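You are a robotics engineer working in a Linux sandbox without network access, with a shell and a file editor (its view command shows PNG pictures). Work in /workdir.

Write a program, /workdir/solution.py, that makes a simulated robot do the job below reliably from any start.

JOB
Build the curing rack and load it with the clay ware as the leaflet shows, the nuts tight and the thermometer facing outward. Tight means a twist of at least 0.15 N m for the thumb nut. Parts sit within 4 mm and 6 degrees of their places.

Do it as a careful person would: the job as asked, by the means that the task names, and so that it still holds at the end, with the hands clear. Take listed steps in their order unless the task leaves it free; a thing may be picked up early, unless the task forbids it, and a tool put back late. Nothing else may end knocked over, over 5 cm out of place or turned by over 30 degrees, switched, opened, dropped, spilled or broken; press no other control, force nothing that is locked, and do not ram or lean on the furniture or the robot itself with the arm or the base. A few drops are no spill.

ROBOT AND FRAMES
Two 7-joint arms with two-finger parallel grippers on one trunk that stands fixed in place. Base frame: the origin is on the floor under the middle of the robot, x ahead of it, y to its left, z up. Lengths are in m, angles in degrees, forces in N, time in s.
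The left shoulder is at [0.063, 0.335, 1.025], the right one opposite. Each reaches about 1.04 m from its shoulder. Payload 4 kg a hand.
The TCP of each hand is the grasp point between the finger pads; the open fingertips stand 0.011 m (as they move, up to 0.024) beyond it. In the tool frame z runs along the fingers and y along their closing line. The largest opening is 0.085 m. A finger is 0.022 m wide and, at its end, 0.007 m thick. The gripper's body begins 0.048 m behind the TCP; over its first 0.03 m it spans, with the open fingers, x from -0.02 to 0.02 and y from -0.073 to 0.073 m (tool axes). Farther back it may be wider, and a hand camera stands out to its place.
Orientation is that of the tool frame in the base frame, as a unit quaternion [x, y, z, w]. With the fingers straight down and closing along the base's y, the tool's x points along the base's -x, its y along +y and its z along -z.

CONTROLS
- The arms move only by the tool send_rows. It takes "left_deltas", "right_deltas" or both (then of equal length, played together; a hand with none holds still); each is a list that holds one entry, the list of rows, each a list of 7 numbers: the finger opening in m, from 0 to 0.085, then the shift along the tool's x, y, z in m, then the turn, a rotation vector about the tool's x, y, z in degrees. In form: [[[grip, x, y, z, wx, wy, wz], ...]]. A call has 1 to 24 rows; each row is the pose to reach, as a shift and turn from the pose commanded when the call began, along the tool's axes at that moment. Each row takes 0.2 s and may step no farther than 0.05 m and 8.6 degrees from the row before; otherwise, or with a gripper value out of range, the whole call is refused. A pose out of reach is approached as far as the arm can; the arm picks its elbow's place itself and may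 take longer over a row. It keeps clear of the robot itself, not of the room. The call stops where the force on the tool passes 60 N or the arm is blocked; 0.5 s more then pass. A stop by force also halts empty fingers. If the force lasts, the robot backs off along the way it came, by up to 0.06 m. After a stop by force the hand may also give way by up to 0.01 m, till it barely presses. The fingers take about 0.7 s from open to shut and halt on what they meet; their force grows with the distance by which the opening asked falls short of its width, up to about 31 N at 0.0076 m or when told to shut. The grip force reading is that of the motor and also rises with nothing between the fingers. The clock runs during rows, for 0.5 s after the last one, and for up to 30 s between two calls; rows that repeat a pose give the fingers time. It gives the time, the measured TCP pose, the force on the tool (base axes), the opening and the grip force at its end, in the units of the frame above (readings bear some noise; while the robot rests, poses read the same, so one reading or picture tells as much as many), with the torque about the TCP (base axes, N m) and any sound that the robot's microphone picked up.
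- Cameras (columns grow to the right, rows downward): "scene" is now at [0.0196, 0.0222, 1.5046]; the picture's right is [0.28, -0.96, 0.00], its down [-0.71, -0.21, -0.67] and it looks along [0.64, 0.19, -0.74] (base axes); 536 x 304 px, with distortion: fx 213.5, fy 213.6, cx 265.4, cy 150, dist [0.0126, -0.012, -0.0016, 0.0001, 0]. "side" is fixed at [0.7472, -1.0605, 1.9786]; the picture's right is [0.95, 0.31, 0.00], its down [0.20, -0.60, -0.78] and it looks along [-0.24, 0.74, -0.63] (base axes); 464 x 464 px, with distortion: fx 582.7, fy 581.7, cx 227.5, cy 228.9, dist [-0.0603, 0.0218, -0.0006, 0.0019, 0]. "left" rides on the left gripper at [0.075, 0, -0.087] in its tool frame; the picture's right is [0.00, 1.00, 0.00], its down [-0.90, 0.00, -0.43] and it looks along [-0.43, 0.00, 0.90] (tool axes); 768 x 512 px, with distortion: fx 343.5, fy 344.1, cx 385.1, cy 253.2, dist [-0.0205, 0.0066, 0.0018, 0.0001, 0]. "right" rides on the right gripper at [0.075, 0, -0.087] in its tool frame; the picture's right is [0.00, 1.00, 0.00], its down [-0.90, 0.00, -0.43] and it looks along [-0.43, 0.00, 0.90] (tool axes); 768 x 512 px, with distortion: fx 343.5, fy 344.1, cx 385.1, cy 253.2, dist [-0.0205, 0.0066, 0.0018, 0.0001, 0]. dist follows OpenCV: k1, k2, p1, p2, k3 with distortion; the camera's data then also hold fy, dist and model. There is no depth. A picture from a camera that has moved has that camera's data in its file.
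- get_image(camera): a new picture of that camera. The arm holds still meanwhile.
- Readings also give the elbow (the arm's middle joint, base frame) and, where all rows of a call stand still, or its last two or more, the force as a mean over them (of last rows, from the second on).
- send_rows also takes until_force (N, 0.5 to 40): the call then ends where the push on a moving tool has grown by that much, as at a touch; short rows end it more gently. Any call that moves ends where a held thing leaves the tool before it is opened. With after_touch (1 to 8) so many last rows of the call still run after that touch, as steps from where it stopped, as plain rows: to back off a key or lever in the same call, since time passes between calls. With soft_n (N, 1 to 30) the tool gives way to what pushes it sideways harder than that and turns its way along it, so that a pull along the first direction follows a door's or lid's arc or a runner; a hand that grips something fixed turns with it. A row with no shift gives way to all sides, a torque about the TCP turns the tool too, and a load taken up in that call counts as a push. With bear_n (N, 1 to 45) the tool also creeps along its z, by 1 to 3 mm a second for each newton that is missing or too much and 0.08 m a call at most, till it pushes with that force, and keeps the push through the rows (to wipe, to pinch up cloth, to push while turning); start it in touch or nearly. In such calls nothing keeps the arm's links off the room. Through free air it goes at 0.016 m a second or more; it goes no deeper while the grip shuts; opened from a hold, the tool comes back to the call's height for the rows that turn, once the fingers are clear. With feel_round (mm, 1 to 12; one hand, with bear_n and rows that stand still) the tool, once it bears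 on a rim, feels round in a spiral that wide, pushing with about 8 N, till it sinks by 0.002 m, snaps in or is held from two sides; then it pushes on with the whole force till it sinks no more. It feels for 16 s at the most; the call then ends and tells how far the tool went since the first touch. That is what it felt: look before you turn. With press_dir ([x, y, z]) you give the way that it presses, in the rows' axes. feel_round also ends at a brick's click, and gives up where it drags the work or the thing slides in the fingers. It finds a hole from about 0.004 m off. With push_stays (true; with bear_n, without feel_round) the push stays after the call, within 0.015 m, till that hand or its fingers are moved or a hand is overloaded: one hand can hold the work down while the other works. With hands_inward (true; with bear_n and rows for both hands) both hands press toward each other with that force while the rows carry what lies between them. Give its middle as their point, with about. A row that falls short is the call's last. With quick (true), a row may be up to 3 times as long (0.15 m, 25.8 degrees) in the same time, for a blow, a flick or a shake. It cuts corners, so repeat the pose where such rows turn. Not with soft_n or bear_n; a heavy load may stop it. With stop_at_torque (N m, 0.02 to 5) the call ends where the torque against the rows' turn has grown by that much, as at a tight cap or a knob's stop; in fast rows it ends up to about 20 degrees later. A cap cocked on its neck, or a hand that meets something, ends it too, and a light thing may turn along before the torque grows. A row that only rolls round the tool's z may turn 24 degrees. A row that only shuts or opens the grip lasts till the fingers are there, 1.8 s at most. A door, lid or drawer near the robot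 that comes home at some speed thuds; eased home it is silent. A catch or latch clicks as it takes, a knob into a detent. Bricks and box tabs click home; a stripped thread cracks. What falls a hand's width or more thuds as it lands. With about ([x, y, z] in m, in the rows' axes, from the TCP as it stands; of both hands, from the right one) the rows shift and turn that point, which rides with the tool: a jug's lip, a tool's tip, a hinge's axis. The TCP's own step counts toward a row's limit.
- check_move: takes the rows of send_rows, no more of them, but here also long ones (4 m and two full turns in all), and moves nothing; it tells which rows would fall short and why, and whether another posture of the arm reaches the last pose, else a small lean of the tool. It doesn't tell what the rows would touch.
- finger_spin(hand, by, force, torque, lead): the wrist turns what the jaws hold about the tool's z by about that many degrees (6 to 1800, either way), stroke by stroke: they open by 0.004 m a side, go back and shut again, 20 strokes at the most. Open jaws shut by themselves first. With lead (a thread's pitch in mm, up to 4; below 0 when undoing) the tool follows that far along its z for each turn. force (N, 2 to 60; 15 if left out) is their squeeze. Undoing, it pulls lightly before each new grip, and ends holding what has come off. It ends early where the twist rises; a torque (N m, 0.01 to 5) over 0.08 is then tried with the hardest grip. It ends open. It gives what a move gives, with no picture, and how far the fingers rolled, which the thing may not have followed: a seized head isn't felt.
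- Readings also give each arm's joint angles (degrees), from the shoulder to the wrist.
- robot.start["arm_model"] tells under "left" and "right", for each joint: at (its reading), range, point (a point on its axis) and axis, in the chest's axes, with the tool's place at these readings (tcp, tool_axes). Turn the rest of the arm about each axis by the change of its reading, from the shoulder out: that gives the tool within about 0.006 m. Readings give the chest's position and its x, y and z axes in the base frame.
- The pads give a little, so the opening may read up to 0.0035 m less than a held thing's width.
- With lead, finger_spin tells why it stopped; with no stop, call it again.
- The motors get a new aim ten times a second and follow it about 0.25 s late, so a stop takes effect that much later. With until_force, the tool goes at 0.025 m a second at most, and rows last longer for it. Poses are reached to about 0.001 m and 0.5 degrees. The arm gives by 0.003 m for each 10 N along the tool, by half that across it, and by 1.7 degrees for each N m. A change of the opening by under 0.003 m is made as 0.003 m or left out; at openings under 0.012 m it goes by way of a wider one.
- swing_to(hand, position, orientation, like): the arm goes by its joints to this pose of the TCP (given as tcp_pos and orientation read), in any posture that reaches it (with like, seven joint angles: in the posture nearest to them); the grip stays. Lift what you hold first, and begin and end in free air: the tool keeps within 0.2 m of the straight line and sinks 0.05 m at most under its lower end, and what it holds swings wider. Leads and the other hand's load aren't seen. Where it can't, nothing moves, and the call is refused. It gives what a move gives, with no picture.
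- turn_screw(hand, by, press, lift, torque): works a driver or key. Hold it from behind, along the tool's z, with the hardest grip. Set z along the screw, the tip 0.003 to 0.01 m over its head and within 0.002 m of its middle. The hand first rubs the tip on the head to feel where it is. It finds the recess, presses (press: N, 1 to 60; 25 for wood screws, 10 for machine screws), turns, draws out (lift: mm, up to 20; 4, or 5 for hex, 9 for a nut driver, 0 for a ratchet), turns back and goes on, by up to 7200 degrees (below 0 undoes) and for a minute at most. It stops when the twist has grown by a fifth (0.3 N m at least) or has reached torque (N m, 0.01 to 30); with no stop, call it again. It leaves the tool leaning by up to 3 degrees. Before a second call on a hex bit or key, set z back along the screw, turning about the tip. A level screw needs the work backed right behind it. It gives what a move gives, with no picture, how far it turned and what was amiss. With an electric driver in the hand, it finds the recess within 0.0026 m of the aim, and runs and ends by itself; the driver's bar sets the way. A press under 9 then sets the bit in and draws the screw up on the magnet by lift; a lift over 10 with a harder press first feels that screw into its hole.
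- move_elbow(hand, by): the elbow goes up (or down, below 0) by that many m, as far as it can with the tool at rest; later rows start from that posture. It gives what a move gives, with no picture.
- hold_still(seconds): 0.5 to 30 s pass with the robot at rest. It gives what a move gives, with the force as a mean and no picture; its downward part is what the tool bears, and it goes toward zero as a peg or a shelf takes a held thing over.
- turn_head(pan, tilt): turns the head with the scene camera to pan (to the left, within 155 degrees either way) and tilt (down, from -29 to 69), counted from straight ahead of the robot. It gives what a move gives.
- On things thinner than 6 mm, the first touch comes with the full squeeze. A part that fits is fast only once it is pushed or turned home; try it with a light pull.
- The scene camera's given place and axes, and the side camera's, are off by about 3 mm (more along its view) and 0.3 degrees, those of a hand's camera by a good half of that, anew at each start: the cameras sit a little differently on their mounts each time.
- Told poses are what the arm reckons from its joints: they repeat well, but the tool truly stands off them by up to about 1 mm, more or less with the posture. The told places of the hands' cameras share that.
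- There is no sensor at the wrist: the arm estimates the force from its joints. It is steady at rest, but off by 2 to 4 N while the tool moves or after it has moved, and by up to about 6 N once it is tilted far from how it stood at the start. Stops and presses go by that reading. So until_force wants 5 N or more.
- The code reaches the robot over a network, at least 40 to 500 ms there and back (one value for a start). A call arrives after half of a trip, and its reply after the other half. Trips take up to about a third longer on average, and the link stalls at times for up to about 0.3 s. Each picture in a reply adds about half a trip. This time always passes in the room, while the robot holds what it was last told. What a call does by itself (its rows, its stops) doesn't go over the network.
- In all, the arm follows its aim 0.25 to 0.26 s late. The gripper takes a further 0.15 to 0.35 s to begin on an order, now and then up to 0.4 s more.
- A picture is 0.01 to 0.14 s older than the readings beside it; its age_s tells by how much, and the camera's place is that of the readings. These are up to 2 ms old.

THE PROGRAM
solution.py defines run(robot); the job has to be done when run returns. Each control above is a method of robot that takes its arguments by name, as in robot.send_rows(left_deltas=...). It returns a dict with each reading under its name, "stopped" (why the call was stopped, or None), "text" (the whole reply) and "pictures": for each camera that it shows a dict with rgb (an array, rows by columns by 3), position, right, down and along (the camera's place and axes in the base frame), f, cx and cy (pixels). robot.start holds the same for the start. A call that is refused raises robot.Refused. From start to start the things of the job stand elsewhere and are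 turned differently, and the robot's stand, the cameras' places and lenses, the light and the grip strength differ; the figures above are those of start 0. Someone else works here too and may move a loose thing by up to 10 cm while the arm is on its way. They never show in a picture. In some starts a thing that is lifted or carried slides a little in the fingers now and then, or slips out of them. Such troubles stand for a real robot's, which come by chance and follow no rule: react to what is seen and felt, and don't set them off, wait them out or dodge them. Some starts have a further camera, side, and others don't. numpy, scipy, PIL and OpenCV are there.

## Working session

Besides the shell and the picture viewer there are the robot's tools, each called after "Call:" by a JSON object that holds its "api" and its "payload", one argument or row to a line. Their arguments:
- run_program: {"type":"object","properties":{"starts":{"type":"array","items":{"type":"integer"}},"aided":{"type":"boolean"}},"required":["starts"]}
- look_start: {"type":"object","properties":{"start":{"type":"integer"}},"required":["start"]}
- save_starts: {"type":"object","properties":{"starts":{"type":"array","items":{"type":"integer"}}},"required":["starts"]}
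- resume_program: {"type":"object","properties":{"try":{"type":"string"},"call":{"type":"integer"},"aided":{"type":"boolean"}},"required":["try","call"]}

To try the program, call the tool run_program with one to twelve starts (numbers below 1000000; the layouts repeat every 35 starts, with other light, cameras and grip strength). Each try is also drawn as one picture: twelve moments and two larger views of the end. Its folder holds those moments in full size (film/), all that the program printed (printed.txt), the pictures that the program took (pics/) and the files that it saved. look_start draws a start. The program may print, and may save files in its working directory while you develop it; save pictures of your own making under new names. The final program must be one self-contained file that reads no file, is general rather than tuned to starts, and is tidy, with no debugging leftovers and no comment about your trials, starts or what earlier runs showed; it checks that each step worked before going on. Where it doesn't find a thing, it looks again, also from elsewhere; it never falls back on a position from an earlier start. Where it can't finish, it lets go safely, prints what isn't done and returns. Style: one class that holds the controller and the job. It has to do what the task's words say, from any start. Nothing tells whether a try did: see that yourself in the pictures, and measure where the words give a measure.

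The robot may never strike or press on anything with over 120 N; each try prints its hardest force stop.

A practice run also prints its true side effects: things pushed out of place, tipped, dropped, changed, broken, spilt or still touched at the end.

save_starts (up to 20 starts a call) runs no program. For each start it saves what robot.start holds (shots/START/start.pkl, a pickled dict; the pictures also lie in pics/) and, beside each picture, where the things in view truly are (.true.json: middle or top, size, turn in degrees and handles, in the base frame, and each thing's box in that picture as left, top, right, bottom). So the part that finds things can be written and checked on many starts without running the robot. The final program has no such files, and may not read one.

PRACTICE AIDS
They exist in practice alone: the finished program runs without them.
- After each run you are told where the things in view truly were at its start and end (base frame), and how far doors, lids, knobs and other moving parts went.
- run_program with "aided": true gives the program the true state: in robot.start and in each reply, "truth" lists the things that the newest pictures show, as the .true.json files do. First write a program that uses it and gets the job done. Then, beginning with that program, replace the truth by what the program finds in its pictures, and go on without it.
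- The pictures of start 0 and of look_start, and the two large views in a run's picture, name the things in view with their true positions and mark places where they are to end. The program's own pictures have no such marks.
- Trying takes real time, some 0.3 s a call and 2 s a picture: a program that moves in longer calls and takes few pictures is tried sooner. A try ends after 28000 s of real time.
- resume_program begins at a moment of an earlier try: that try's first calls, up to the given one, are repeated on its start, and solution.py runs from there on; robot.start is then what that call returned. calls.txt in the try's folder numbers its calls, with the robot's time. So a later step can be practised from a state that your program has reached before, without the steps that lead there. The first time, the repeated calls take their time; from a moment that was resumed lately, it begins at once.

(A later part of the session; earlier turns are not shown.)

```bash
cd /workdir; cat mk.sh; wc -l src/*.py; cat src/p1.py
```

```text
#!/bin/bash
cd /workdir; cat src/p1.py src/p2.py src/p3.py src/p4.py > solution.py
for f in "$@"; do cat dev/$f.py >> solution.py; done
python3 -c "import ast;ast.parse(open('solution.py').read())"
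  270 src/p1.py
  427 src/p2.py
  277 src/p3.py
  666 src/p4.py
 1640 total
"""Builds the curing rack, loads the clay ware and fits the thermometer.

Every part is described once, by convex solids and drawn edges. That description
serves to find the part in the hand cameras' pictures, to measure it there, and to
keep the hands clear of it. Poses are 4 x 4 matrices, lengths metres, angles degrees.
A part's own frame has its origin in the middle of its foot and z upward.
"""
import itertools
from contextlib import suppress
from functools import lru_cache
from types import SimpleNamespace as Record

import cv2
import numpy as np
from scipy.optimize import least_squares
from scipy.spatial import ConvexHull
from scipy.spatial.transform import Rotation

# ---------------------------------------------------------------------- poses


def shift(x=0.0, y=0.0, z=0.0):
    pose = np.eye(4)
    pose[:3, 3] = x, y, z
    return pose


def turn(x=0.0, y=0.0, z=0.0):
    """The turn by a rotation vector."""
    pose = np.eye(4)
    pose[:3, :3] = cv2.Rodrigues(np.radians([x, y, z], dtype=float))[0]
    return pose


def inverse(pose):
    return np.linalg.inv(pose)


def carry(pose, points):
    """Points of a frame in its parent frame; pose may be a stack of poses."""
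    return np.asarray(points) @ np.swapaxes(pose[..., :3, :3], -1, -2) + pose[..., None, :3, 3]


def rotation_vector(pose):
    return Rotation.from_matrix(pose[:3, :3]).as_rotvec(degrees=True)


def norm(vectors):
    return np.linalg.norm(vectors, axis=-1)


def angle_between(a, b):
    return np.degrees(np.arccos(np.clip(a @ b / (norm(a) * norm(b)), -1, 1)))


def heading(pose):
    return np.degrees(np.arctan2(pose[1, 0], pose[0, 0]))


UP = np.array([0.0, 0.0, 1.0])
DOWN = turn(y=180)

# --------------------------------------------------------------------- shapes


def solid(points, skin=None, edges=(), tint=None):
    """A convex solid. skin holds dense surface points where it is curved."""
    points = np.asarray(points, float)
    planes = np.unique(ConvexHull(points).equations.round(6), axis=0)
    middle = (points.min(0) + points.max(0)) / 2
    return Record(points=points, planes=planes, skin=skin, edges=list(edges), tint=tint,
                  middle=middle, radius=norm(points - middle).max())


def line(a, b, spacing=0.012):
    """Sample points along a straight edge, each with the edge's direction."""
    a, b = np.asarray(a, float), np.asarray(b, float)
    count = int(np.clip(round(2 + norm(b - a) / spacing), 2, 24)) if norm(b - a) > 0.006 else 0
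    along = ((np.arange(count) + 1) / (count + 1))[:, None]
    return np.hstack([a + along * (b - a), np.tile((b - a) / norm(b - a), (count, 1))])


def circle(radius, pose, count=24):
    a = (np.arange(count) + 0.5) * 2 * np.pi / count
    rim, along = np.c_[np.cos(a), np.sin(a), 0 * a], np.c_[-np.sin(a), np.cos(a), 0 * a]
    return np.hstack([carry(pose, radius * rim), along @ pose[:3, :3].T])


def rectangle(length, width, pose, spacing=0.012):
    corners = carry(pose, np.array([[1, 1, 0], [-1, 1, 0], [-1, -1, 0], [1, -1, 0]]) * [length / 2, width / 2, 0])
    return np.vstack([line(corners[i - 1], corners[i], spacing) for i in range(4)])


def box(length, width, height, pose, tint=None):
    """A box that stands on the origin of pose."""
    corners = carry(pose, list(itertools.product((-length / 2, length / 2), (-width / 2, width / 2), (0, height))))
    edges = [rectangle(length, width, pose @ shift(z=height))]
    if height > 0.006:
        edges += [rectangle(length, width, pose)] + [line(corners[i], corners[i + 1]) for i in range(0, 8, 2)]
    return solid(corners, edges=edges, tint=tint)


def lathe(heights, radii, pose=np.eye(4), tint=None):
    """A body of revolution about the z axis of pose."""
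    def rings(count):
        return np.vstack([circle(r, pose @ shift(z=z), count)[:, :3] for z, r in zip(heights, radii)])
    return solid(rings(12), skin=rings(60), tint=tint)


def ring(inner, outer, height, pose):
    wall = lathe((0, height), (outer, outer), pose)
    return solid(wall.points, edges=[circle(r, pose @ shift(z=height)) for r in (inner, outer)])


def socket(inner, outer, height, pose, tint=None):
    tube = box(outer, outer, height, pose, tint)
    tube.edges.append(rectangle(inner, inner, pose @ shift(z=height)))
    return tube


def kind(name, solids, marks=(), symmetry=1, lying=(), holder=None, **more):
    """A kind of part. symmetry counts its like positions about z; lying lists its fallen poses."""
    points = np.vstack([s.points for s in solids])
    middle = (points.min(0) + points.max(0)) / 2
    return Record(name=name, solids=solids, points=points, middle=middle, radius=norm(points - middle).max(),
                  planes=np.vstack([s.planes for s in solids]),
                  first_points=np.cumsum([0] + [len(s.points) for s in solids[:-1]]),
                  first_planes=np.cumsum([0] + [len(s.planes) for s in solids[:-1]]),
                  edges=np.vstack([np.zeros((0, 6))] + [e for s in solids for e in s.edges] + list(marks)),
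                  symmetry=symmetry, spins=[turn(z=360 * i / symmetry) for i in range(symmetry)],
                  lying=[shift(z=-carry(pose, points)[:, 2].min()) @ pose for pose in lying],
                  holder=holder, **more)


# ---------------------------------------------------------------------- parts

COUNTER, BOARD = 0.915, 0.925
FLOOR, PLATE, SHOULDER, STUD, THREAD = 0.004, 0.003, 0.095, 0.0135, 0.0055
CORNERS = [(x, y) for x in (-0.132, 0.132) for y in (-0.063, 0.063)]
RINGS = (-0.084, 0.0, 0.084)
BRASS_SOCKET = shift(-0.042, -0.0579, PLATE)
ROUND = 24
DIAL = shift(z=0.045) @ turn(x=90)


def fingertip(opening):
    """How far the fingertips stand beyond the TCP."""
    return np.sqrt(0.0575 ** 2 - (opening / 2 - 0.0055) ** 2) - 0.033


def handling(width, opening, point, depth, entry, play, hover, spins=(0,), rolls=(0,), pitches=range(0, 360, 10), spare=0.002):
    """How a part is gripped: across width, at a point depth behind the fingertips, these keeping spare over its foot.

    The hand looks at it from hover above the grip. It first meets its seat entry above its final height, and
    has to be brought there to within play."""
    grips = [shift(*point) @ turn(z=spin) @ turn(x=roll) @ turn(y=pitch) @ DOWN @ shift(z=depth - fingertip(width))
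             for spin in spins for roll in rolls for pitch in pitches]
    return dict(width=width, opening=opening, grips=grips, entry=entry, play=play, hover=hover, spare=spare)


POST_HOLDER = kind("holder", [socket(0.0152, 0.0232, 0.02, np.eye(4))])
STEM_HOLDER = kind("holder", [socket(0.0112, 0.0192, 0.014, np.eye(4))])
PAN = kind(
    "pan",
    [box(0.3, 0.165, FLOOR, np.eye(4), "blue")]
    + [socket(0.0145, 0.0207, 0.0235, shift(x, y, FLOOR)) for x, y in CORNERS]
    + [ring(0.0282, 0.032, 0.005, shift(x, 0, FLOOR)) for x in RINGS]
    + [solid(box(0.3, 0.002, 0.0134, shift(y=y)).points) for y in (-0.0815, 0.0815)]
    + [solid(box(0.002, 0.165, 0.0134, shift(x=x)).points) for x in (-0.149, 0.149)],
    [rectangle(0.3 - wall, 0.165 - wall, shift(z=0.0134)) for wall in (0, 0.006)], symmetry=2)
POT = kind(
    "pot",
    [lathe((0, .006, .015, .025, .033, .0575, .0605), (.0228, .0267, .0311, .0352, .0348, .0289, .0266), tint="dark")],
    symmetry=ROUND, lying=[turn(y=95), turn(y=180)],
    **handling(0.071, 0.085, 0.028 * UP, 0.012, entry=0.005, play=0.0015, hover=0.06))
BEAKER = kind(
    "beaker",
    [lathe((0, .006, .015, .025, .035, .045, .0515), (.0176, .0202, .0234, .0254, .0263, .0266, .0257), tint="dark")],
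    [circle(0.0238, shift(z=0.0504), 32)], symmetry=ROUND, lying=[turn(y=85), turn(y=180)],
    **handling(0.0525, 0.07, 0.04 * UP, 0.016, entry=0.005, play=0.0015, hover=0.055))
POST = kind(
    "post",
    [box(0.0138, 0.0138, SHOULDER, np.eye(4)),
     lathe((0, STUD - .003, STUD - .001, STUD), (.0029, .0029, .0022, .0005), shift(z=SHOULDER)),
     solid(box(0.013, 0.013, 0.002, shift(z=SHOULDER - 0.002)).points, tint="steel")],
    [rectangle(0.0138, 0.0138, np.eye(4), 0.002)],
    symmetry=4, lying=[turn(y=90)], holder=POST_HOLDER,
    **handling(0.014, 0.04, 0.06 * UP, 0.012, entry=0.024, play=0.0005, hover=0.075))
DECK = kind(
    "deck",
    [box(0.3003, 0.165, PLATE, np.eye(4)), socket(0.0106, 0.0166, 0.0156, BRASS_SOCKET, "brass")]
    + [ring(0.0224, 0.026, 0.005, shift(x, 0, PLATE)) for x in RINGS]
    + [box(0.17, 0.002, 0.0146, shift(0, y, PLATE)) for y in (-0.0813, 0.0813)]
    + [box(0.003, 0.0435, 0.0288, shift(x, 0, PLATE)) for x in (-0.1485, 0.1485)],
    [circle(0.0044, shift(x, y, PLATE), 12) for x, y in CORNERS]
    + [circle(0.0038, shift(x, y, PLATE), 10) for x in (-0.042, 0.042) for y in (0.022, 0.05)],
    **handling(0.0327, 0.043, (-0.04, -0.066, PLATE), 0, entry=STUD, play=0.0007, hover=0.07,
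               spins=(0, 180), pitches=(0, 20, -20), spare=PLATE + 0.0005))
BRASS = kind("socket", DECK.solids[1:2])
NUT = kind(
    "nut",
    [lathe((0.004, 0.0149), (0.0126, 0.0126), tint="brass"), solid(lathe((0, 0.004), (0.007, 0.007)).points)],
    [circle(radius, shift(z=z), count) for radius, z, count in
     ((0.0126, 0.0149, 24), (0.0032, 0.0149, 16), (0.0126, 0.004, 24), (0.007, 0, 12), (0.0032, 0, 16))],
    symmetry=ROUND, lying=[turn(y=90), turn(y=180)],
    **handling(0.0256, 0.038, 0.009 * UP, 0.006, entry=0.0045, play=0.0007, hover=0.055, spare=0.003))
THERMOMETER = kind(
    "thermometer",
    [lathe((-0.007, 0.007), (0.0217, 0.0217), DIAL, "steel"), box(0.01, 0.01, 0.024, np.eye(4))],
    [circle(r, DIAL @ shift(z=z)) for r, z in ((0.0217, 0.007), (0.0217, -0.007), (0.0195, 0.007))],
    lying=[turn(x=90), turn(x=-90)], holder=STEM_HOLDER,
    **handling(0.044, 0.06, 0.045 * UP, 0.012, entry=0.0156, play=0.0005, hover=0.055,
               spins=(90, -90), rolls=(0, 20, -20)))
SHEET = shift(z=0.002) @ turn(y=-60) @ shift(x=0.15)
LEAFLET = kind(
    "leaflet",
    [solid(list(itertools.product((0, 0.2), (-0.21, 0.21), (0,))) + [(0.15, y, 0.26) for y in (-0.21, 0.21)])],
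    [rectangle(0.3, 0.42, SHEET)])


def thing(kind_of, pose, base=None):
    """A part at a pose; base is the part that it is fitted into."""
    return Record(kind=kind_of, pose=pose, base=base)


def moved(parts, motion):
    return [thing(part.kind, motion @ part.pose) for part in parts]


def middle_of(part):
    return carry(part.pose, part.kind.middle)[0]


def is_over(part, host):
    """Whether a part lies within the outline of the pan or the deck."""
    return (abs(carry(inverse(host.pose), middle_of(part))[0, :2]) < (0.15, 0.0825)).all()


def is_fallen(part):
    return part.pose[2, 2] < 0.8


# ----------------------------------------------------------------------- hand

CAMERA = shift(0.075, 0, -0.0872) @ turn(y=-25.512) @ turn(z=90)


@lru_cache(maxsize=None)
def hand_kind(millimetres):
    """The fingers and the palm at an opening, in the tool frame."""
    y, z = millimetres / 2000, fingertip(millimetres / 1000)
    sections = [(0.011, [(y, z), (y + .0068, z), (y + .0135, z - .018), (y + .0135, z - .0375), (y, z - .0375)]),
                (0.0135, [(y + .002, z - .04), (y + .0135, z - .025), (y + .032, z - .049), (y + .026, z - .058)]),
                (0.0195, [(y + .002, z - .042), (y + .011, z - .039), (y + .03, z - .052), (.066, -.09), (.006, -.078)])]
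    solids = [solid([(x, side * b, c) for x in (-half, half) for b, c in section])
              for half, section in sections for side in (-1, 1)]
    solids.append(solid(box(0.04, 0.06, 0.03, shift(z=-0.083)).points))
    return kind("hand", solids)


WRIST = kind("wrist", [lathe((-.33, -.15, -.11, -.085), (.05, .047, .04, .036)),
                       box(0.03, 0.05, 0.06, shift(-0.055, 0, -0.16)), box(0.06, 0.05, 0.09, shift(0.078, 0, -0.17))])
FINGER_EDGES = [  # of one open finger, in mm, with the darker side always the same; and their sample counts
    ((10.5, -48.42, 8.62), (10.49, -41.86, 8.52), 3), ((6.85, -42.48, 11.41), (-5.52, -42.43, 11.34), 4),
    ((-11.22, -42.65, 6.84), (-11.43, -42.75, -24.49), 8), ((10.65, -44.2, -24.6), (10.45, -44.33, 6.98), 8),
    ((10.64, -49.29, 0.62), (10.66, -49.16, 7.67), 3), ((10.38, -48.7, -25.36), (10.45, -44.31, -25.25), 3),
    ((11.79, -33.41, -43.1), (11.8, -24.2, -53.85), 8), ((17.06, -13.19, -51.99), (17.09, -7.06, -52.01), 5),
    ((18.3, -6.22, -52.91), (15.72, -0.6, -52.94), 4)]
```

```bash
cd /workdir; cat src/p2.py
```

```text
# ------------------------------------------------------------------- pictures


def make_view(picture, opening=None, mount=np.eye(4)):
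    """A picture, undistorted, with its projection; for a hand's camera also the hand at this opening."""
    told = shift(*picture["position"])
    told[:3, :3] = Rotation.from_matrix(np.array([picture["right"], picture["down"], picture["along"]]).T).as_matrix()
    lens = np.array([[picture["f"], 0, picture["cx"]], [0, picture.get("fy", picture["f"]), picture["cy"]], [0, 0, 1]])
    rgb = np.ascontiguousarray(picture["rgb"][..., :3], np.float32)
    maps = cv2.initUndistortRectifyMap(lens, np.array(picture.get("dist", [0] * 5), float), None, lens,
                                       rgb.shape[1::-1], cv2.CV_32FC1)
    rgb = cv2.GaussianBlur(cv2.remap(rgb, *maps, cv2.INTER_CUBIC, borderMode=cv2.BORDER_REPLICATE), (0, 0), 0.7)
    view = Record(rgb=np.maximum(rgb, 0), lens=lens, projection=lens @ inverse(told @ mount)[:3],
                  eye=(told @ mount)[:3, 3], tool=told @ inverse(CAMERA), maps={})
    view.dx, view.dy = (cv2.Sobel(view.rgb, -1, i, 1 - i, scale=0.125) for i in (1, 0))
    view.hand = [] if opening is None else [thing(hand_kind(round(opening * 1000)), view.tool)]
    view.clear = uncovered(view, view.hand)
    return view


def project(view, points):
    image = points @ view.projection[:, :3].T + view.projection[:, 3]
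    return image[..., :2] / np.maximum(image[..., 2:], 0.005)


def sample(image, pixels):
    """Values of an image at a two-dimensional array of pixels; zero outside it."""
    return cv2.remap(image, np.clip(pixels, -9, 9999).astype(np.float32), None, cv2.INTER_LINEAR)


def uncovered(view, parts):
    """The mask of the pixels that none of the parts covers."""
    mask = np.zeros(view.rgb.shape[:2], np.uint8)
    mask[4:-4, 4:-4] = 1
    for part in parts:
        for piece in part.kind.solids:
            outline = cv2.convexHull(project(view, carry(part.pose, piece.points)).clip(-9999, 9999).astype(np.int32))
            cv2.fillConvexPoly(mask, outline, 0)
            cv2.polylines(mask, [outline], True, 0, 9)
    return mask


def camera_mount(views):
    """How a hand's camera sits off its told place, from the edges of the open fingers."""
    edges = np.vstack([np.c_[np.linspace(a, b, 49)[np.linspace(1, 47, n).round().astype(int)],
                             np.tile(np.subtract(b, a), (n, 1))] for a, b, n in FINGER_EDGES]) / 1000
    edges = np.vstack([edges, edges * [1, -1, 1, -1, 1, -1]])
    spread = np.array([0.001, 0.001, 0.002, 0.09, 0.09, 0.09, 0.3])

    def mount(x):
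        return shift(*x[:3]) @ turn(*x[3:6])

    def pixels(x, ahead=0.0):
        image = carry(inverse(CAMERA @ mount(x)), edges[:, :3] + ahead * edges[:, 3:]) @ views[0].lens.T
        return image[:, :2] / image[:, 2:]

    def rises(view, x, steps):
        places = pixels(x)[:, None] + steps[:, None] * normals[:, None]
        return sample(view.dx, places).mean(2) * normals[:, :1] + sample(view.dy, places).mean(2) * normals[:, 1:]

    x, rows = np.zeros(7), np.arange(len(edges))
    normals = (pixels(x, 0.01) - pixels(x))[:, ::-1] * [1, -1]
    normals /= norm(normals)[:, None]
    slopes = np.stack([((pixels(1e-4 * way) - pixels(x)) * normals).sum(1) / 1e-4 for way in np.eye(7)[:3]])
    profiles = np.mean([rises(view, x, np.arange(-40, 40.1, 0.5)).clip(0, 10) for view in views], 0)
    grid = np.array(list(itertools.product(*[np.arange(-r, r + 0.1, 0.4) / 1000 for r in (5, 5, 8)])))
    x[:3] = grid[profiles[rows, (2 * (grid @ slopes + 40)).round().astype(int).clip(0, 160)].sum(1).argmax()]
    for reach in (2.5, 1.5):
        steps, start = np.arange(-reach - 0.5, reach + 0.6, 0.5), pixels(x)
        profiles = np.array([rises(view, x, steps) for view in views])
        best = profiles[..., 1:-1].argmax(2) + 1
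        a, b, c = (np.take_along_axis(profiles, best[..., None] + i, 2)[..., 0] for i in (-1, 0, 1))
        offsets, sure = steps[best] + 0.25 * (a - c) / np.minimum(a - 2 * b + c, -1e-6), (b > 2.5) & (b >= a) & (b >= c)
        x = least_squares(lambda y: np.r_[(((pixels(y) - start) * normals).sum(1) + y[6] - offsets)[sure],
                                          np.tile(0.1 * y / spread, 40 * len(views))],
                          x, loss="cauchy", f_scale=0.4, x_scale=spread).x
    return mount(x)


def hidden(eye, points, part, margin=0.0):
    """Which points the part, grown by the margin, hides from the eye."""
    def nearby(body):
        along = np.clip(((body.middle - local) * sight).sum(1) / (sight * sight).sum(1), 0, 1)
        return np.flatnonzero(norm(local + along[:, None] * sight - body.middle) < body.radius + abs(margin))

    back = inverse(part.pose)
    local = carry(back, points)
    sight = carry(back, eye) - local
    near, found = nearby(part.kind), np.zeros(len(points), bool)
    if len(near):
        normals, offsets = part.kind.planes[:, :3].T, part.kind.planes[:, 3] - margin
        rate = sight[near] @ normals + 1e-12
        cross = -(local[near] @ normals + offsets) / rate
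        enter = np.maximum.reduceat(np.where(rate < 0, cross, 0), part.kind.first_planes, 1).clip(0)
        found[near] = (enter < np.minimum.reduceat(np.where(rate > 0, cross, 1), part.kind.first_planes, 1)).any(1)
    return found


def silhouette(view, points, count):
    """Evenly spaced points of the outline of a convex cloud, each with the outline's direction."""
    pixels = project(view, points).astype(np.float32)
    order = cv2.convexHull(pixels, returnPoints=False)[:, 0]
    order = np.r_[order, order[0]]
    length = np.r_[0, np.cumsum(norm(np.diff(pixels[order], axis=0)))]
    count = int(np.clip(min(length[-1] / 4, norm(np.diff(points[order], axis=0)).sum() / 0.0025), 8, count))
    steps = ((np.arange(count) + 0.5) * length[-1] / count + [[0], [-1.5], [1.5]]) % (length[-1] + 1e-6)
    here, before, after = np.stack([np.interp(steps, length, points[order, i]) for i in range(3)], 2)
    return np.hstack([here, (after - before) / (norm(after - before)[:, None] + 1e-12)])


def visible_edges(view, parts, others=None):
    """Points on the parts' edges that the camera sees, and the edges' normals in the picture.

    With others given, what these, the hand and the picture's border hide is left out as well."""
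    edges = []
    for part in parts:
        edges.append(np.hstack([carry(part.pose, part.kind.edges[:, :3]), part.kind.edges[:, 3:] @ part.pose[:3, :3].T]))
        edges += [silhouette(view, carry(part.pose, piece.skin), 64) for piece in part.kind.solids if piece.skin is not None]
    edges = np.vstack(edges)
    points = edges[:, :3]
    pixels = project(view, points)
    along = project(view, points + 1e-4 * edges[:, 3:]) - pixels
    seen = norm(along) > 0.02 * 1e-4 * view.lens[0, 0] / norm(points - view.eye)
    blockers = [(part, -0.0005) for part in parts]
    if others is not None:
        seen &= ((pixels > 5) & (pixels < np.array(view.rgb.shape[1::-1]) - 6)).all(1)
        blockers += [(part, 0.001) for part in view.hand + others]
    for part, margin in blockers:
        if seen.any():
            seen[seen] = ~hidden(view.eye, points[seen], part, margin)
    along = along[seen] / norm(along[seen])[:, None]
    return points[seen], np.c_[along[:, 1], -along[:, 0]]


def nearest_edges(view, points, normals, reach):
    """For each point, how many pixels along its normal the best picture edge lies, and its strength."""
    steps = np.arange(-reach - 0.5, reach + 0.6, 0.5)
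    pixels = project(view, points)[:, None] + steps[:, None] * normals[:, None]
    dx, dy = sample(view.dx, pixels), sample(view.dy, pixels)
    nx, ny = normals[:, 0, None, None], normals[:, 1, None, None]
    across, aside = norm(dx * nx + dy * ny), norm(dy * nx - dx * ny)
    inner = across[:, 1:-1]
    peak = (inner >= across[:, 2:]) & (inner > across[:, :-2]) & (aside[:, 1:-1] < 0.6 * inner)
    merit = peak * np.sqrt(inner) * np.exp(-(steps[1:-1] / reach) ** 2)
    rows, best = np.arange(len(points)), merit.argmax(1) + 1
    a, b, c = (across[rows, best + i] for i in (-1, 0, 1))
    return steps[best] + 0.25 * (a - c) / np.minimum(a - 2 * b + c, -1e-6), b * peak.any(1)


def fit(views, parts, others, freedom, reaches=(5, 3, 2, 2), pivot=None, focus=1.0, start=np.eye(4)):
    """Moves the parts as one body onto the pictures' edges, beginning with the motion start.

    freedom is the likely size of the shift along and the turn about each axis of the pivot; edges farther from
    it than focus count less. Returns the motion, its quality (0 to about 2) and the share of edges in view."""
    def equations(view, reach):
        points, normals = visible_edges(view, moved(parts, motion), others)
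        if len(points) < 8:
            return np.zeros((0, 8))
        offsets, strength = nearest_edges(view, points, normals, reach)
        pixels, arms = project(view, points), points - centre
        ways = [pivot[:3, i] for i in range(3)] + [np.cross(pivot[:3, i], arms) for i in range(3)]
        slopes = np.stack([((project(view, points + 1e-5 * way) - pixels) * normals).sum(1) for way in ways], 1)
        return np.c_[slopes * scale / 1e-5, offsets, np.minimum(strength / 8, 1) / (1 + (norm(arms) / focus) ** 2)]

    def rating(view):
        group = moved(parts, motion)
        points, normals = visible_edges(view, group, others)
        if len(points) < 8:
            return 0.0, 0.0
        offsets, strength = nearest_edges(view, points, normals, 2)
        match = np.mean(np.minimum(strength / 4, 1) * (abs(offsets) < 1.2))
        likeness = scan(view, group[0], points, normals, np.zeros((1, 3)), 1.5)[0]
        return match + likeness, len(points) / max(len(visible_edges(view, group)[0]), 1)

    pivot = shift(*carry(start, middle_of(parts[0]))[0]) if pivot is None else pivot
    scale = np.r_[freedom[:3], np.radians(freedom[3:])]
    total, motion = np.zeros(6), start
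    for reach in reaches:
        centre = carry(motion @ inverse(start), pivot[:3, 3])
        rows = np.vstack([equations(view, reach) for view in views])
        if not len(rows):
            break
        slopes, offsets, trust, step = rows[:, :6], rows[:, 6], rows[:, 7], np.zeros(6)
        for spread in (reach, reach / 2, reach / 4, reach / 4):
            weights = trust / (1 + ((offsets - slopes @ step) / spread) ** 2)
            step = np.linalg.solve(slopes.T @ (slopes * weights[:, None]) + np.eye(6), slopes.T @ (weights * offsets) - total)
        total += step
        motion = pivot @ shift(*(total * scale)[:3]) @ turn(*np.degrees(total * scale)[3:]) @ inverse(pivot) @ start
    quality, share = np.mean([rating(view) for view in views], 0)
    return Record(motion=motion, quality=quality, share=share)


def best_of(results):
    return max(results, key=lambda result: result.quality)


def direction_map(view, blur):
    """Edge directions as doubled angles, so that texture averages out; and where the view is clear."""
    if blur not in view.maps:
        xx, yy, xy = ((a * b) @ np.ones(3, np.float32) for a, b in
                      ((view.dx, view.dx), (view.dy, view.dy), (view.dx, view.dy)))
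        weight = view.clear / (xx + yy + 30)
        layers = cv2.merge([(xx - yy) * weight, 2 * xy * weight, view.clear.astype(np.float32)])
        view.maps[blur] = cv2.GaussianBlur(layers, (0, 0), blur)
    return view.maps[blur]


def tint_map(view, tint):
    """How well each pixel has the tint (0 to 1) against the picture's usual colour; and where the view is clear."""
    if tint not in view.maps:
        logs = np.log(view.rgb + 6)
        red, green, blue = cv2.split(logs - np.median(logs[::4, ::4][view.clear[::4, ::4] > 0], axis=0).astype(np.float32))
        value = {"dark": (-0.5 - green) / 0.5,
                 "blue": (blue - red - 0.45) / 0.3,
                 "brass": (green - blue - 0.3) / 0.3,
                 "steel": np.minimum((blue - red + 0.15) / 0.4, (green + 0.8) / 0.3)}[tint]
        view.maps[tint] = cv2.merge([np.clip(value, 0, 1) * view.clear, view.clear.astype(np.float32)])
    return view.maps[tint]


def scan(view, part, points, normals, offsets, blur):
    """How well the picture shows these edges, and the part's tint within its outline, at each of the offsets."""
    moves = (view.projection[:, :3] @ offsets.T).astype(np.float32)[:, None]

    def values(image, places):
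        u, v, w = (view.projection[:, :3] @ places.T + view.projection[:, 3:]).astype(np.float32)[..., None] + moves
        w = 1 / np.maximum(w, 0.02)
        return cv2.remap(image, u * w, v * w, cv2.INTER_LINEAR)

    found, (nx, ny) = values(direction_map(view, blur), points), normals.T.astype(np.float32)
    score = (nx * nx - ny * ny) @ found[..., 0] + 2 * nx * ny @ found[..., 1]
    score /= np.maximum(found[..., 2].sum(0), 0.6 * len(points))
    for piece in part.kind.solids:
        if piece.tint:
            middle = carry(part.pose, piece.middle)
            spokes = silhouette(view, carry(part.pose, piece.points), 12)[:, :3] - middle
            sums = [values(tint_map(view, piece.tint), middle + length * spokes).sum(0).T
                    for length in (0.7, 1.15 + 0.004 / norm(spokes)[:, None])]
            inside, outside = (tinted / np.maximum(clear, 0.4 * len(spokes)) for tinted, clear in sums)
            score += 0.6 * (inside - outside) - 1.5 * np.maximum(0.35 - inside, 0) * (part.kind is NUT)
    return score


def sightings(view, parts, guesses, half, count, blur, others=None, mask=None, plane=np.eye(4)):
    """The most promising motions of the parts in a square of the plane, up to half its side from the guessed ones.

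    What the others hide is left out. With a mask, only places count where the part's middle falls on it."""
    part = parts[0]
    stride = 1.5 * blur * max(view.eye[2] - carry(guesses[0], middle_of(part))[0, 2], 0.08) / view.lens[0, 0]
    steps = np.linspace(-half, half, 1 + 2 * int(np.ceil(half / stride)))
    offsets = np.stack(np.meshgrid(steps, steps), -1).reshape(-1, 2) @ plane[:3, :2].T
    peaks = []
    for guess in guesses:
        group, scores = moved(parts, guess), np.zeros(len(offsets), np.float32)
        usable = scores == 0 if mask is None else sample(mask, project(view, middle_of(group[0]) + offsets)[None])[0] > 0
        points, normals = visible_edges(view, group, others) if usable.any() else ((), ())
        if len(points):
            few = np.linspace(0, len(points) - 1, min(len(points), 50 if mask is not None else 400)).astype(int)
            scores[usable] = scan(view, group[0], points[few], normals[few], offsets[usable], blur)
            scores *= scores == cv2.dilate(scores.reshape(len(steps), -1), np.ones((5, 5))).ravel()
            peaks += [(scores[i], shift(*offsets[i]) @ guess) for i in np.argsort(-scores)[:3] if scores[i] > 0]
    kept = []
    for _, motion in sorted(peaks, key=lambda peak: -peak[0]):
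        points = carry(motion @ part.pose, part.kind.points)
        if all(norm(points - other).max() > 3 * stride for _, other in kept):
            kept.append((motion, points))
            if len(kept) == count:
                break
    return [motion for motion, _ in kept]


def is_large(part):
    return part.kind.radius > 0.1


def yaw_step(part):
    """How finely the part's turn about the upright has to be searched; zero where it can't be seen."""
    if part.kind.symmetry == ROUND and abs(part.pose[2, 2]) > 0.8:
        return 0.0
    return 4.0 if is_large(part) else 15.0


def locate(view, parts, others, half=0.01, sweep=0.0, start=np.eye(4)):
    """Finds parts that lie within half of where start puts them, turned about the upright by no more than sweep."""
    def search(start, half, step, count, blur, reaches):
        seen = visible_edges(view, moved(parts, start), others)[0]
        pivot = shift(*np.vstack([seen, carry(start, middle_of(parts[0]))]).mean(0))
        guesses = [pivot @ turn(z=i * step) @ inverse(pivot) @ start for i in range(-count, count + 1)]
        results = [fit([view], parts, others, [0.004, 0.004, 0.0007, 0, 0, step], reaches, pivot, start=guess)
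                   for guess in [start] + sightings(view, parts, guesses, half, 4, blur, others)]
        return max(results, key=lambda one: one.quality - 0.3 * norm((one.motion @ inverse(start) @ pivot - pivot)[:3, 3]) / half)

    step = yaw_step(parts[0])
    count = int(sweep / step) if step else 0
    if not is_large(parts[0]):
        return search(start, half, step, count, 1.5, (4, 3, 2))
    return search(search(start, half, step, count, 4.0, (6, 4, 3, 2)).motion, 0.007, 1.0, 3, 1.0, (3, 2, 2))


def find(views, parts, known, number, backdrop=()):
    """Searches the views for like groups of parts, given as one rests at the origin. Returns rated motions.

    Places are left out where known things are seen, except those of the backdrop's kinds."""
    part, large = parts[0], is_large(parts[0])
    period = 360 / part.kind.symmetry if abs(part.pose[2, 2]) > 0.8 else 360
    yaws = np.arange(0, period, yaw_step(part) * (1 if large else 1.5)) if yaw_step(part) else [0]
    half = 0.5 if large else 0.05
    tiles = [(0.5, 0.1)] if large else list(itertools.product(np.arange(0.25, 0.9, 0.1), np.arange(-0.6, 0.8, 0.1)))
    rough = []
    for view in views:
        mask = uncovered(view, view.hand + [other for other in known if all(other.kind is not one for one in backdrop)])
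        shown = [tile for tile in tiles if large or mask_meets(view, mask, middle_of(part) + (*tile, 0), half)]
        guesses = [shift(*tile) @ turn(z=yaw) for tile in shown for yaw in yaws]
        for guess in sightings(view, parts, guesses, half, 4 if large else 10, 4.0 if large else 1.5, mask=mask) if shown else []:
            result = fit([view], parts, known, [0.004, 0.004, 0, 0, 0, yaw_step(part)], (6, 4, 2) if large else (3, 2), start=guess)
            rough.append((result.quality * min(2 * result.share, 1), result.motion))
    rated = []
    for _, guess in apart(rough, part, 0.01)[:2 * number + 3]:
        results = [locate(view, parts, known, 0.008, min(period / 2, 8 if large else 45), guess) for view in views
                   if mask_meets(view, view.clear, carry(guess, middle_of(part))[0], 0)]
        results = [result for result in results if result.share > 0.5]
        if results:
            rated.append((sum(result.quality for result in results) / (len(results) + 0.2), best_of(results).motion))
    return apart(rated, part, part.kind.radius * 0.6)


def find_leaflet(scene, views):
    """The leaflet's stand as the head sees it, measured more closely where a hand's view shows enough of it."""
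    leaflet = [thing(LEAFLET, shift(z=COUNTER))]
    guesses = [shift(0.6, 0.1) @ turn(z=yaw) for yaw in range(-20, 21, 4)]
    motion = best_of(locate(scene, leaflet, [], 0.03, 4, guess)
                     for guess in sightings(scene, leaflet, guesses, 0.3, 8, 4.0)).motion
    for view in views:
        result = fit([view], leaflet, [], [0.008, 0.008, 0, 0, 0, 1.5], (12, 8, 4, 2), start=motion)
        if result.share > 0.2 and result.quality > 1.2:
            motion = result.motion
    return moved(leaflet, motion)


def mask_meets(view, mask, middle, half):
    """Whether some of a level square around the middle falls on the mask."""
    points = middle + np.array(list(itertools.product((-half, 0, half), (-half, 0, half), (0,))))
    return sample(mask, project(view, points)[None]).any()


def apart(rated, part, distance):
    """The rated motions, best first, without those that put the part near a better one."""
    kept = []
    for rating, motion in sorted(rated, key=lambda pair: -pair[0]):
        if all(norm(carry(motion - other, middle_of(part)))[0] > distance for _, other in kept):
            kept.append((rating, motion))
    return kept


def turned_to(part, turned):
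    """The motion that gives the part this turn and leaves the middle of its main body in place."""
    middle = part.kind.solids[0].middle
    return shift(*carry(part.pose, middle)[0]) @ turned @ shift(*-middle) @ inverse(part.pose)


def at_rest(views, parts, others, levels, tumbled=False):
    """Measures parts that rest near their poses: upright on one of the levels, else aslant or fallen.

    A part that may have tumbled is also tried end for end, a round one with its axis in all directions."""
    def standing(level):
        upright = turned_to(part, turn(z=heading(part.pose)))
        rise = level - (upright @ part.pose)[2, 3]
        result = locate(view, parts, others, half, sweep, shift(*(sight * rise / sight[2])) @ upright)
        if len(views) == 1:
            return result
        return fit(views, parts, others, [0.002, 0.002, 0.0007, 0, 0, sweep / 4], start=result.motion)

    def leaning(start, spread=8):
        """A nut's underside has faint edges, which is allowed for."""
        result = fit(views, parts, others, [0.005, 0.005, 0.005, spread, spread, sweep and spread], (6, 5, 4, 3, 2, 2),
                     start @ part.pose @ shift(*part.kind.middle), start=start)
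        eyes = carry(inverse(result.motion @ part.pose), [view.eye for view in views])
        result.quality += 0.18 * (part.kind is NUT) * np.mean(eyes[:, 2] < -0.2 * norm(eyes))
        return result

    part, view, half = parts[0], views[-1], 0.028 if tumbled and len(views) == 1 else 0.012
    sight, sweep = middle_of(part) - view.eye, yaw_step(thing(part.kind, np.eye(4)))
    fallen = [leaning(start) for start in (np.eye(4), locate(view, parts, others, half, yaw_step(part)).motion)] \
        if is_fallen(part) else []
    if fallen and not tumbled:
        return best_of(fallen)
    upright = best_of(standing(level) for level in levels)
    if part.kind.holder and not fallen:
        return upright
    free = best_of(fallen or [leaning(upright.motion), leaning(np.eye(4))])
    if tumbled and (fallen or not sweep):
        rough = moved(parts, best_of([upright, free]).motion)[0]
        turns = [turn(*rotation_vector(rough.pose)) @ flip for flip in (turn(x=180), turn(y=180))] if sweep else \
            [turn(z=yaw) @ turn(y=tilt) for tilt, step in zip(range(0, 181, 30), (360, 60, 36, 30, 36, 60, 360))
             for yaw in range(0, 360, step)]
        free = best_of([free] + [leaning(turned_to(rough, one) @ rough.pose @ inverse(part.pose), 12) for one in turns])
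        free = best_of([free, leaning(free.motion)])
    lean = np.radians(angle_between((free.motion @ part.pose)[:3, 2], UP)) * part.kind.radius
    plain = lean > (0.004 if len(views) > 1 or is_large(part) else 0.007)
    return free if plain and free.quality > upright.quality + 0.05 else upright


def dial_side(view, part):
    """1 if the thermometer's face lies as its pose says, -1 if on the other side, 0 if the view can't tell."""
    def grey(radius):
        return sample(view.rgb, project(view, circle(radius, disc)[:, :3])[None])[0].mean(1)

    eye = carry(inverse(part.pose @ DIAL), view.eye)[0]
    disc = part.pose @ DIAL @ shift(z=0.007 * np.sign(eye[2]))
    if norm(eye) > 0.3 or abs(eye[2]) < 0.45 * norm(eye) or not sample(view.clear, project(view, disc[None, None, :3, 3])).all():
        return 0
    hub = min(grey(radius).min() for radius in (0.0005, 0.0015, 0.0025)) < 0.85 * np.median(grey(0.007))
    return int(np.sign(eye[2])) * (1 if hub else -1)


def in_hand(view, part):
    """Measures a held part, which may have slid from the pose in which it was taken. Returns the motion."""
    def merit(result):
        return result.quality - min(25 * norm(carry(result.motion - np.eye(4), carry(part.pose, part.kind.points))).max(), 0.3)

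    pivot = view.tool @ shift(z=fingertip(part.kind.width) - 0.01)
    firm = fit([view], [part], [], [0.0006, 0.0004, 0.0006, 0.3, 0.7, 0.3], (4, 3, 2, 2), pivot)
    pitches = [pivot @ turn(y=pitch) @ inverse(pivot) for pitch in ((0, -3, 3) if is_large(part) else (0, -5, 5, -10, 10, -16, 16))]
    slips = pitches + sightings(view, [part], pitches, 0.014, 12, 1.5, [], plane=view.tool @ turn(x=90))
    loose = max((fit([view], [part], [], [0.002, 0.0004, 0.002, 0.5, 3, 1], (8, 5, 3, 2, 2), pivot, start=slip)
                 for slip in slips), key=merit)
    return (loose if is_large(part) or merit(loose) > merit(firm) + 0.16 else firm).motion
```

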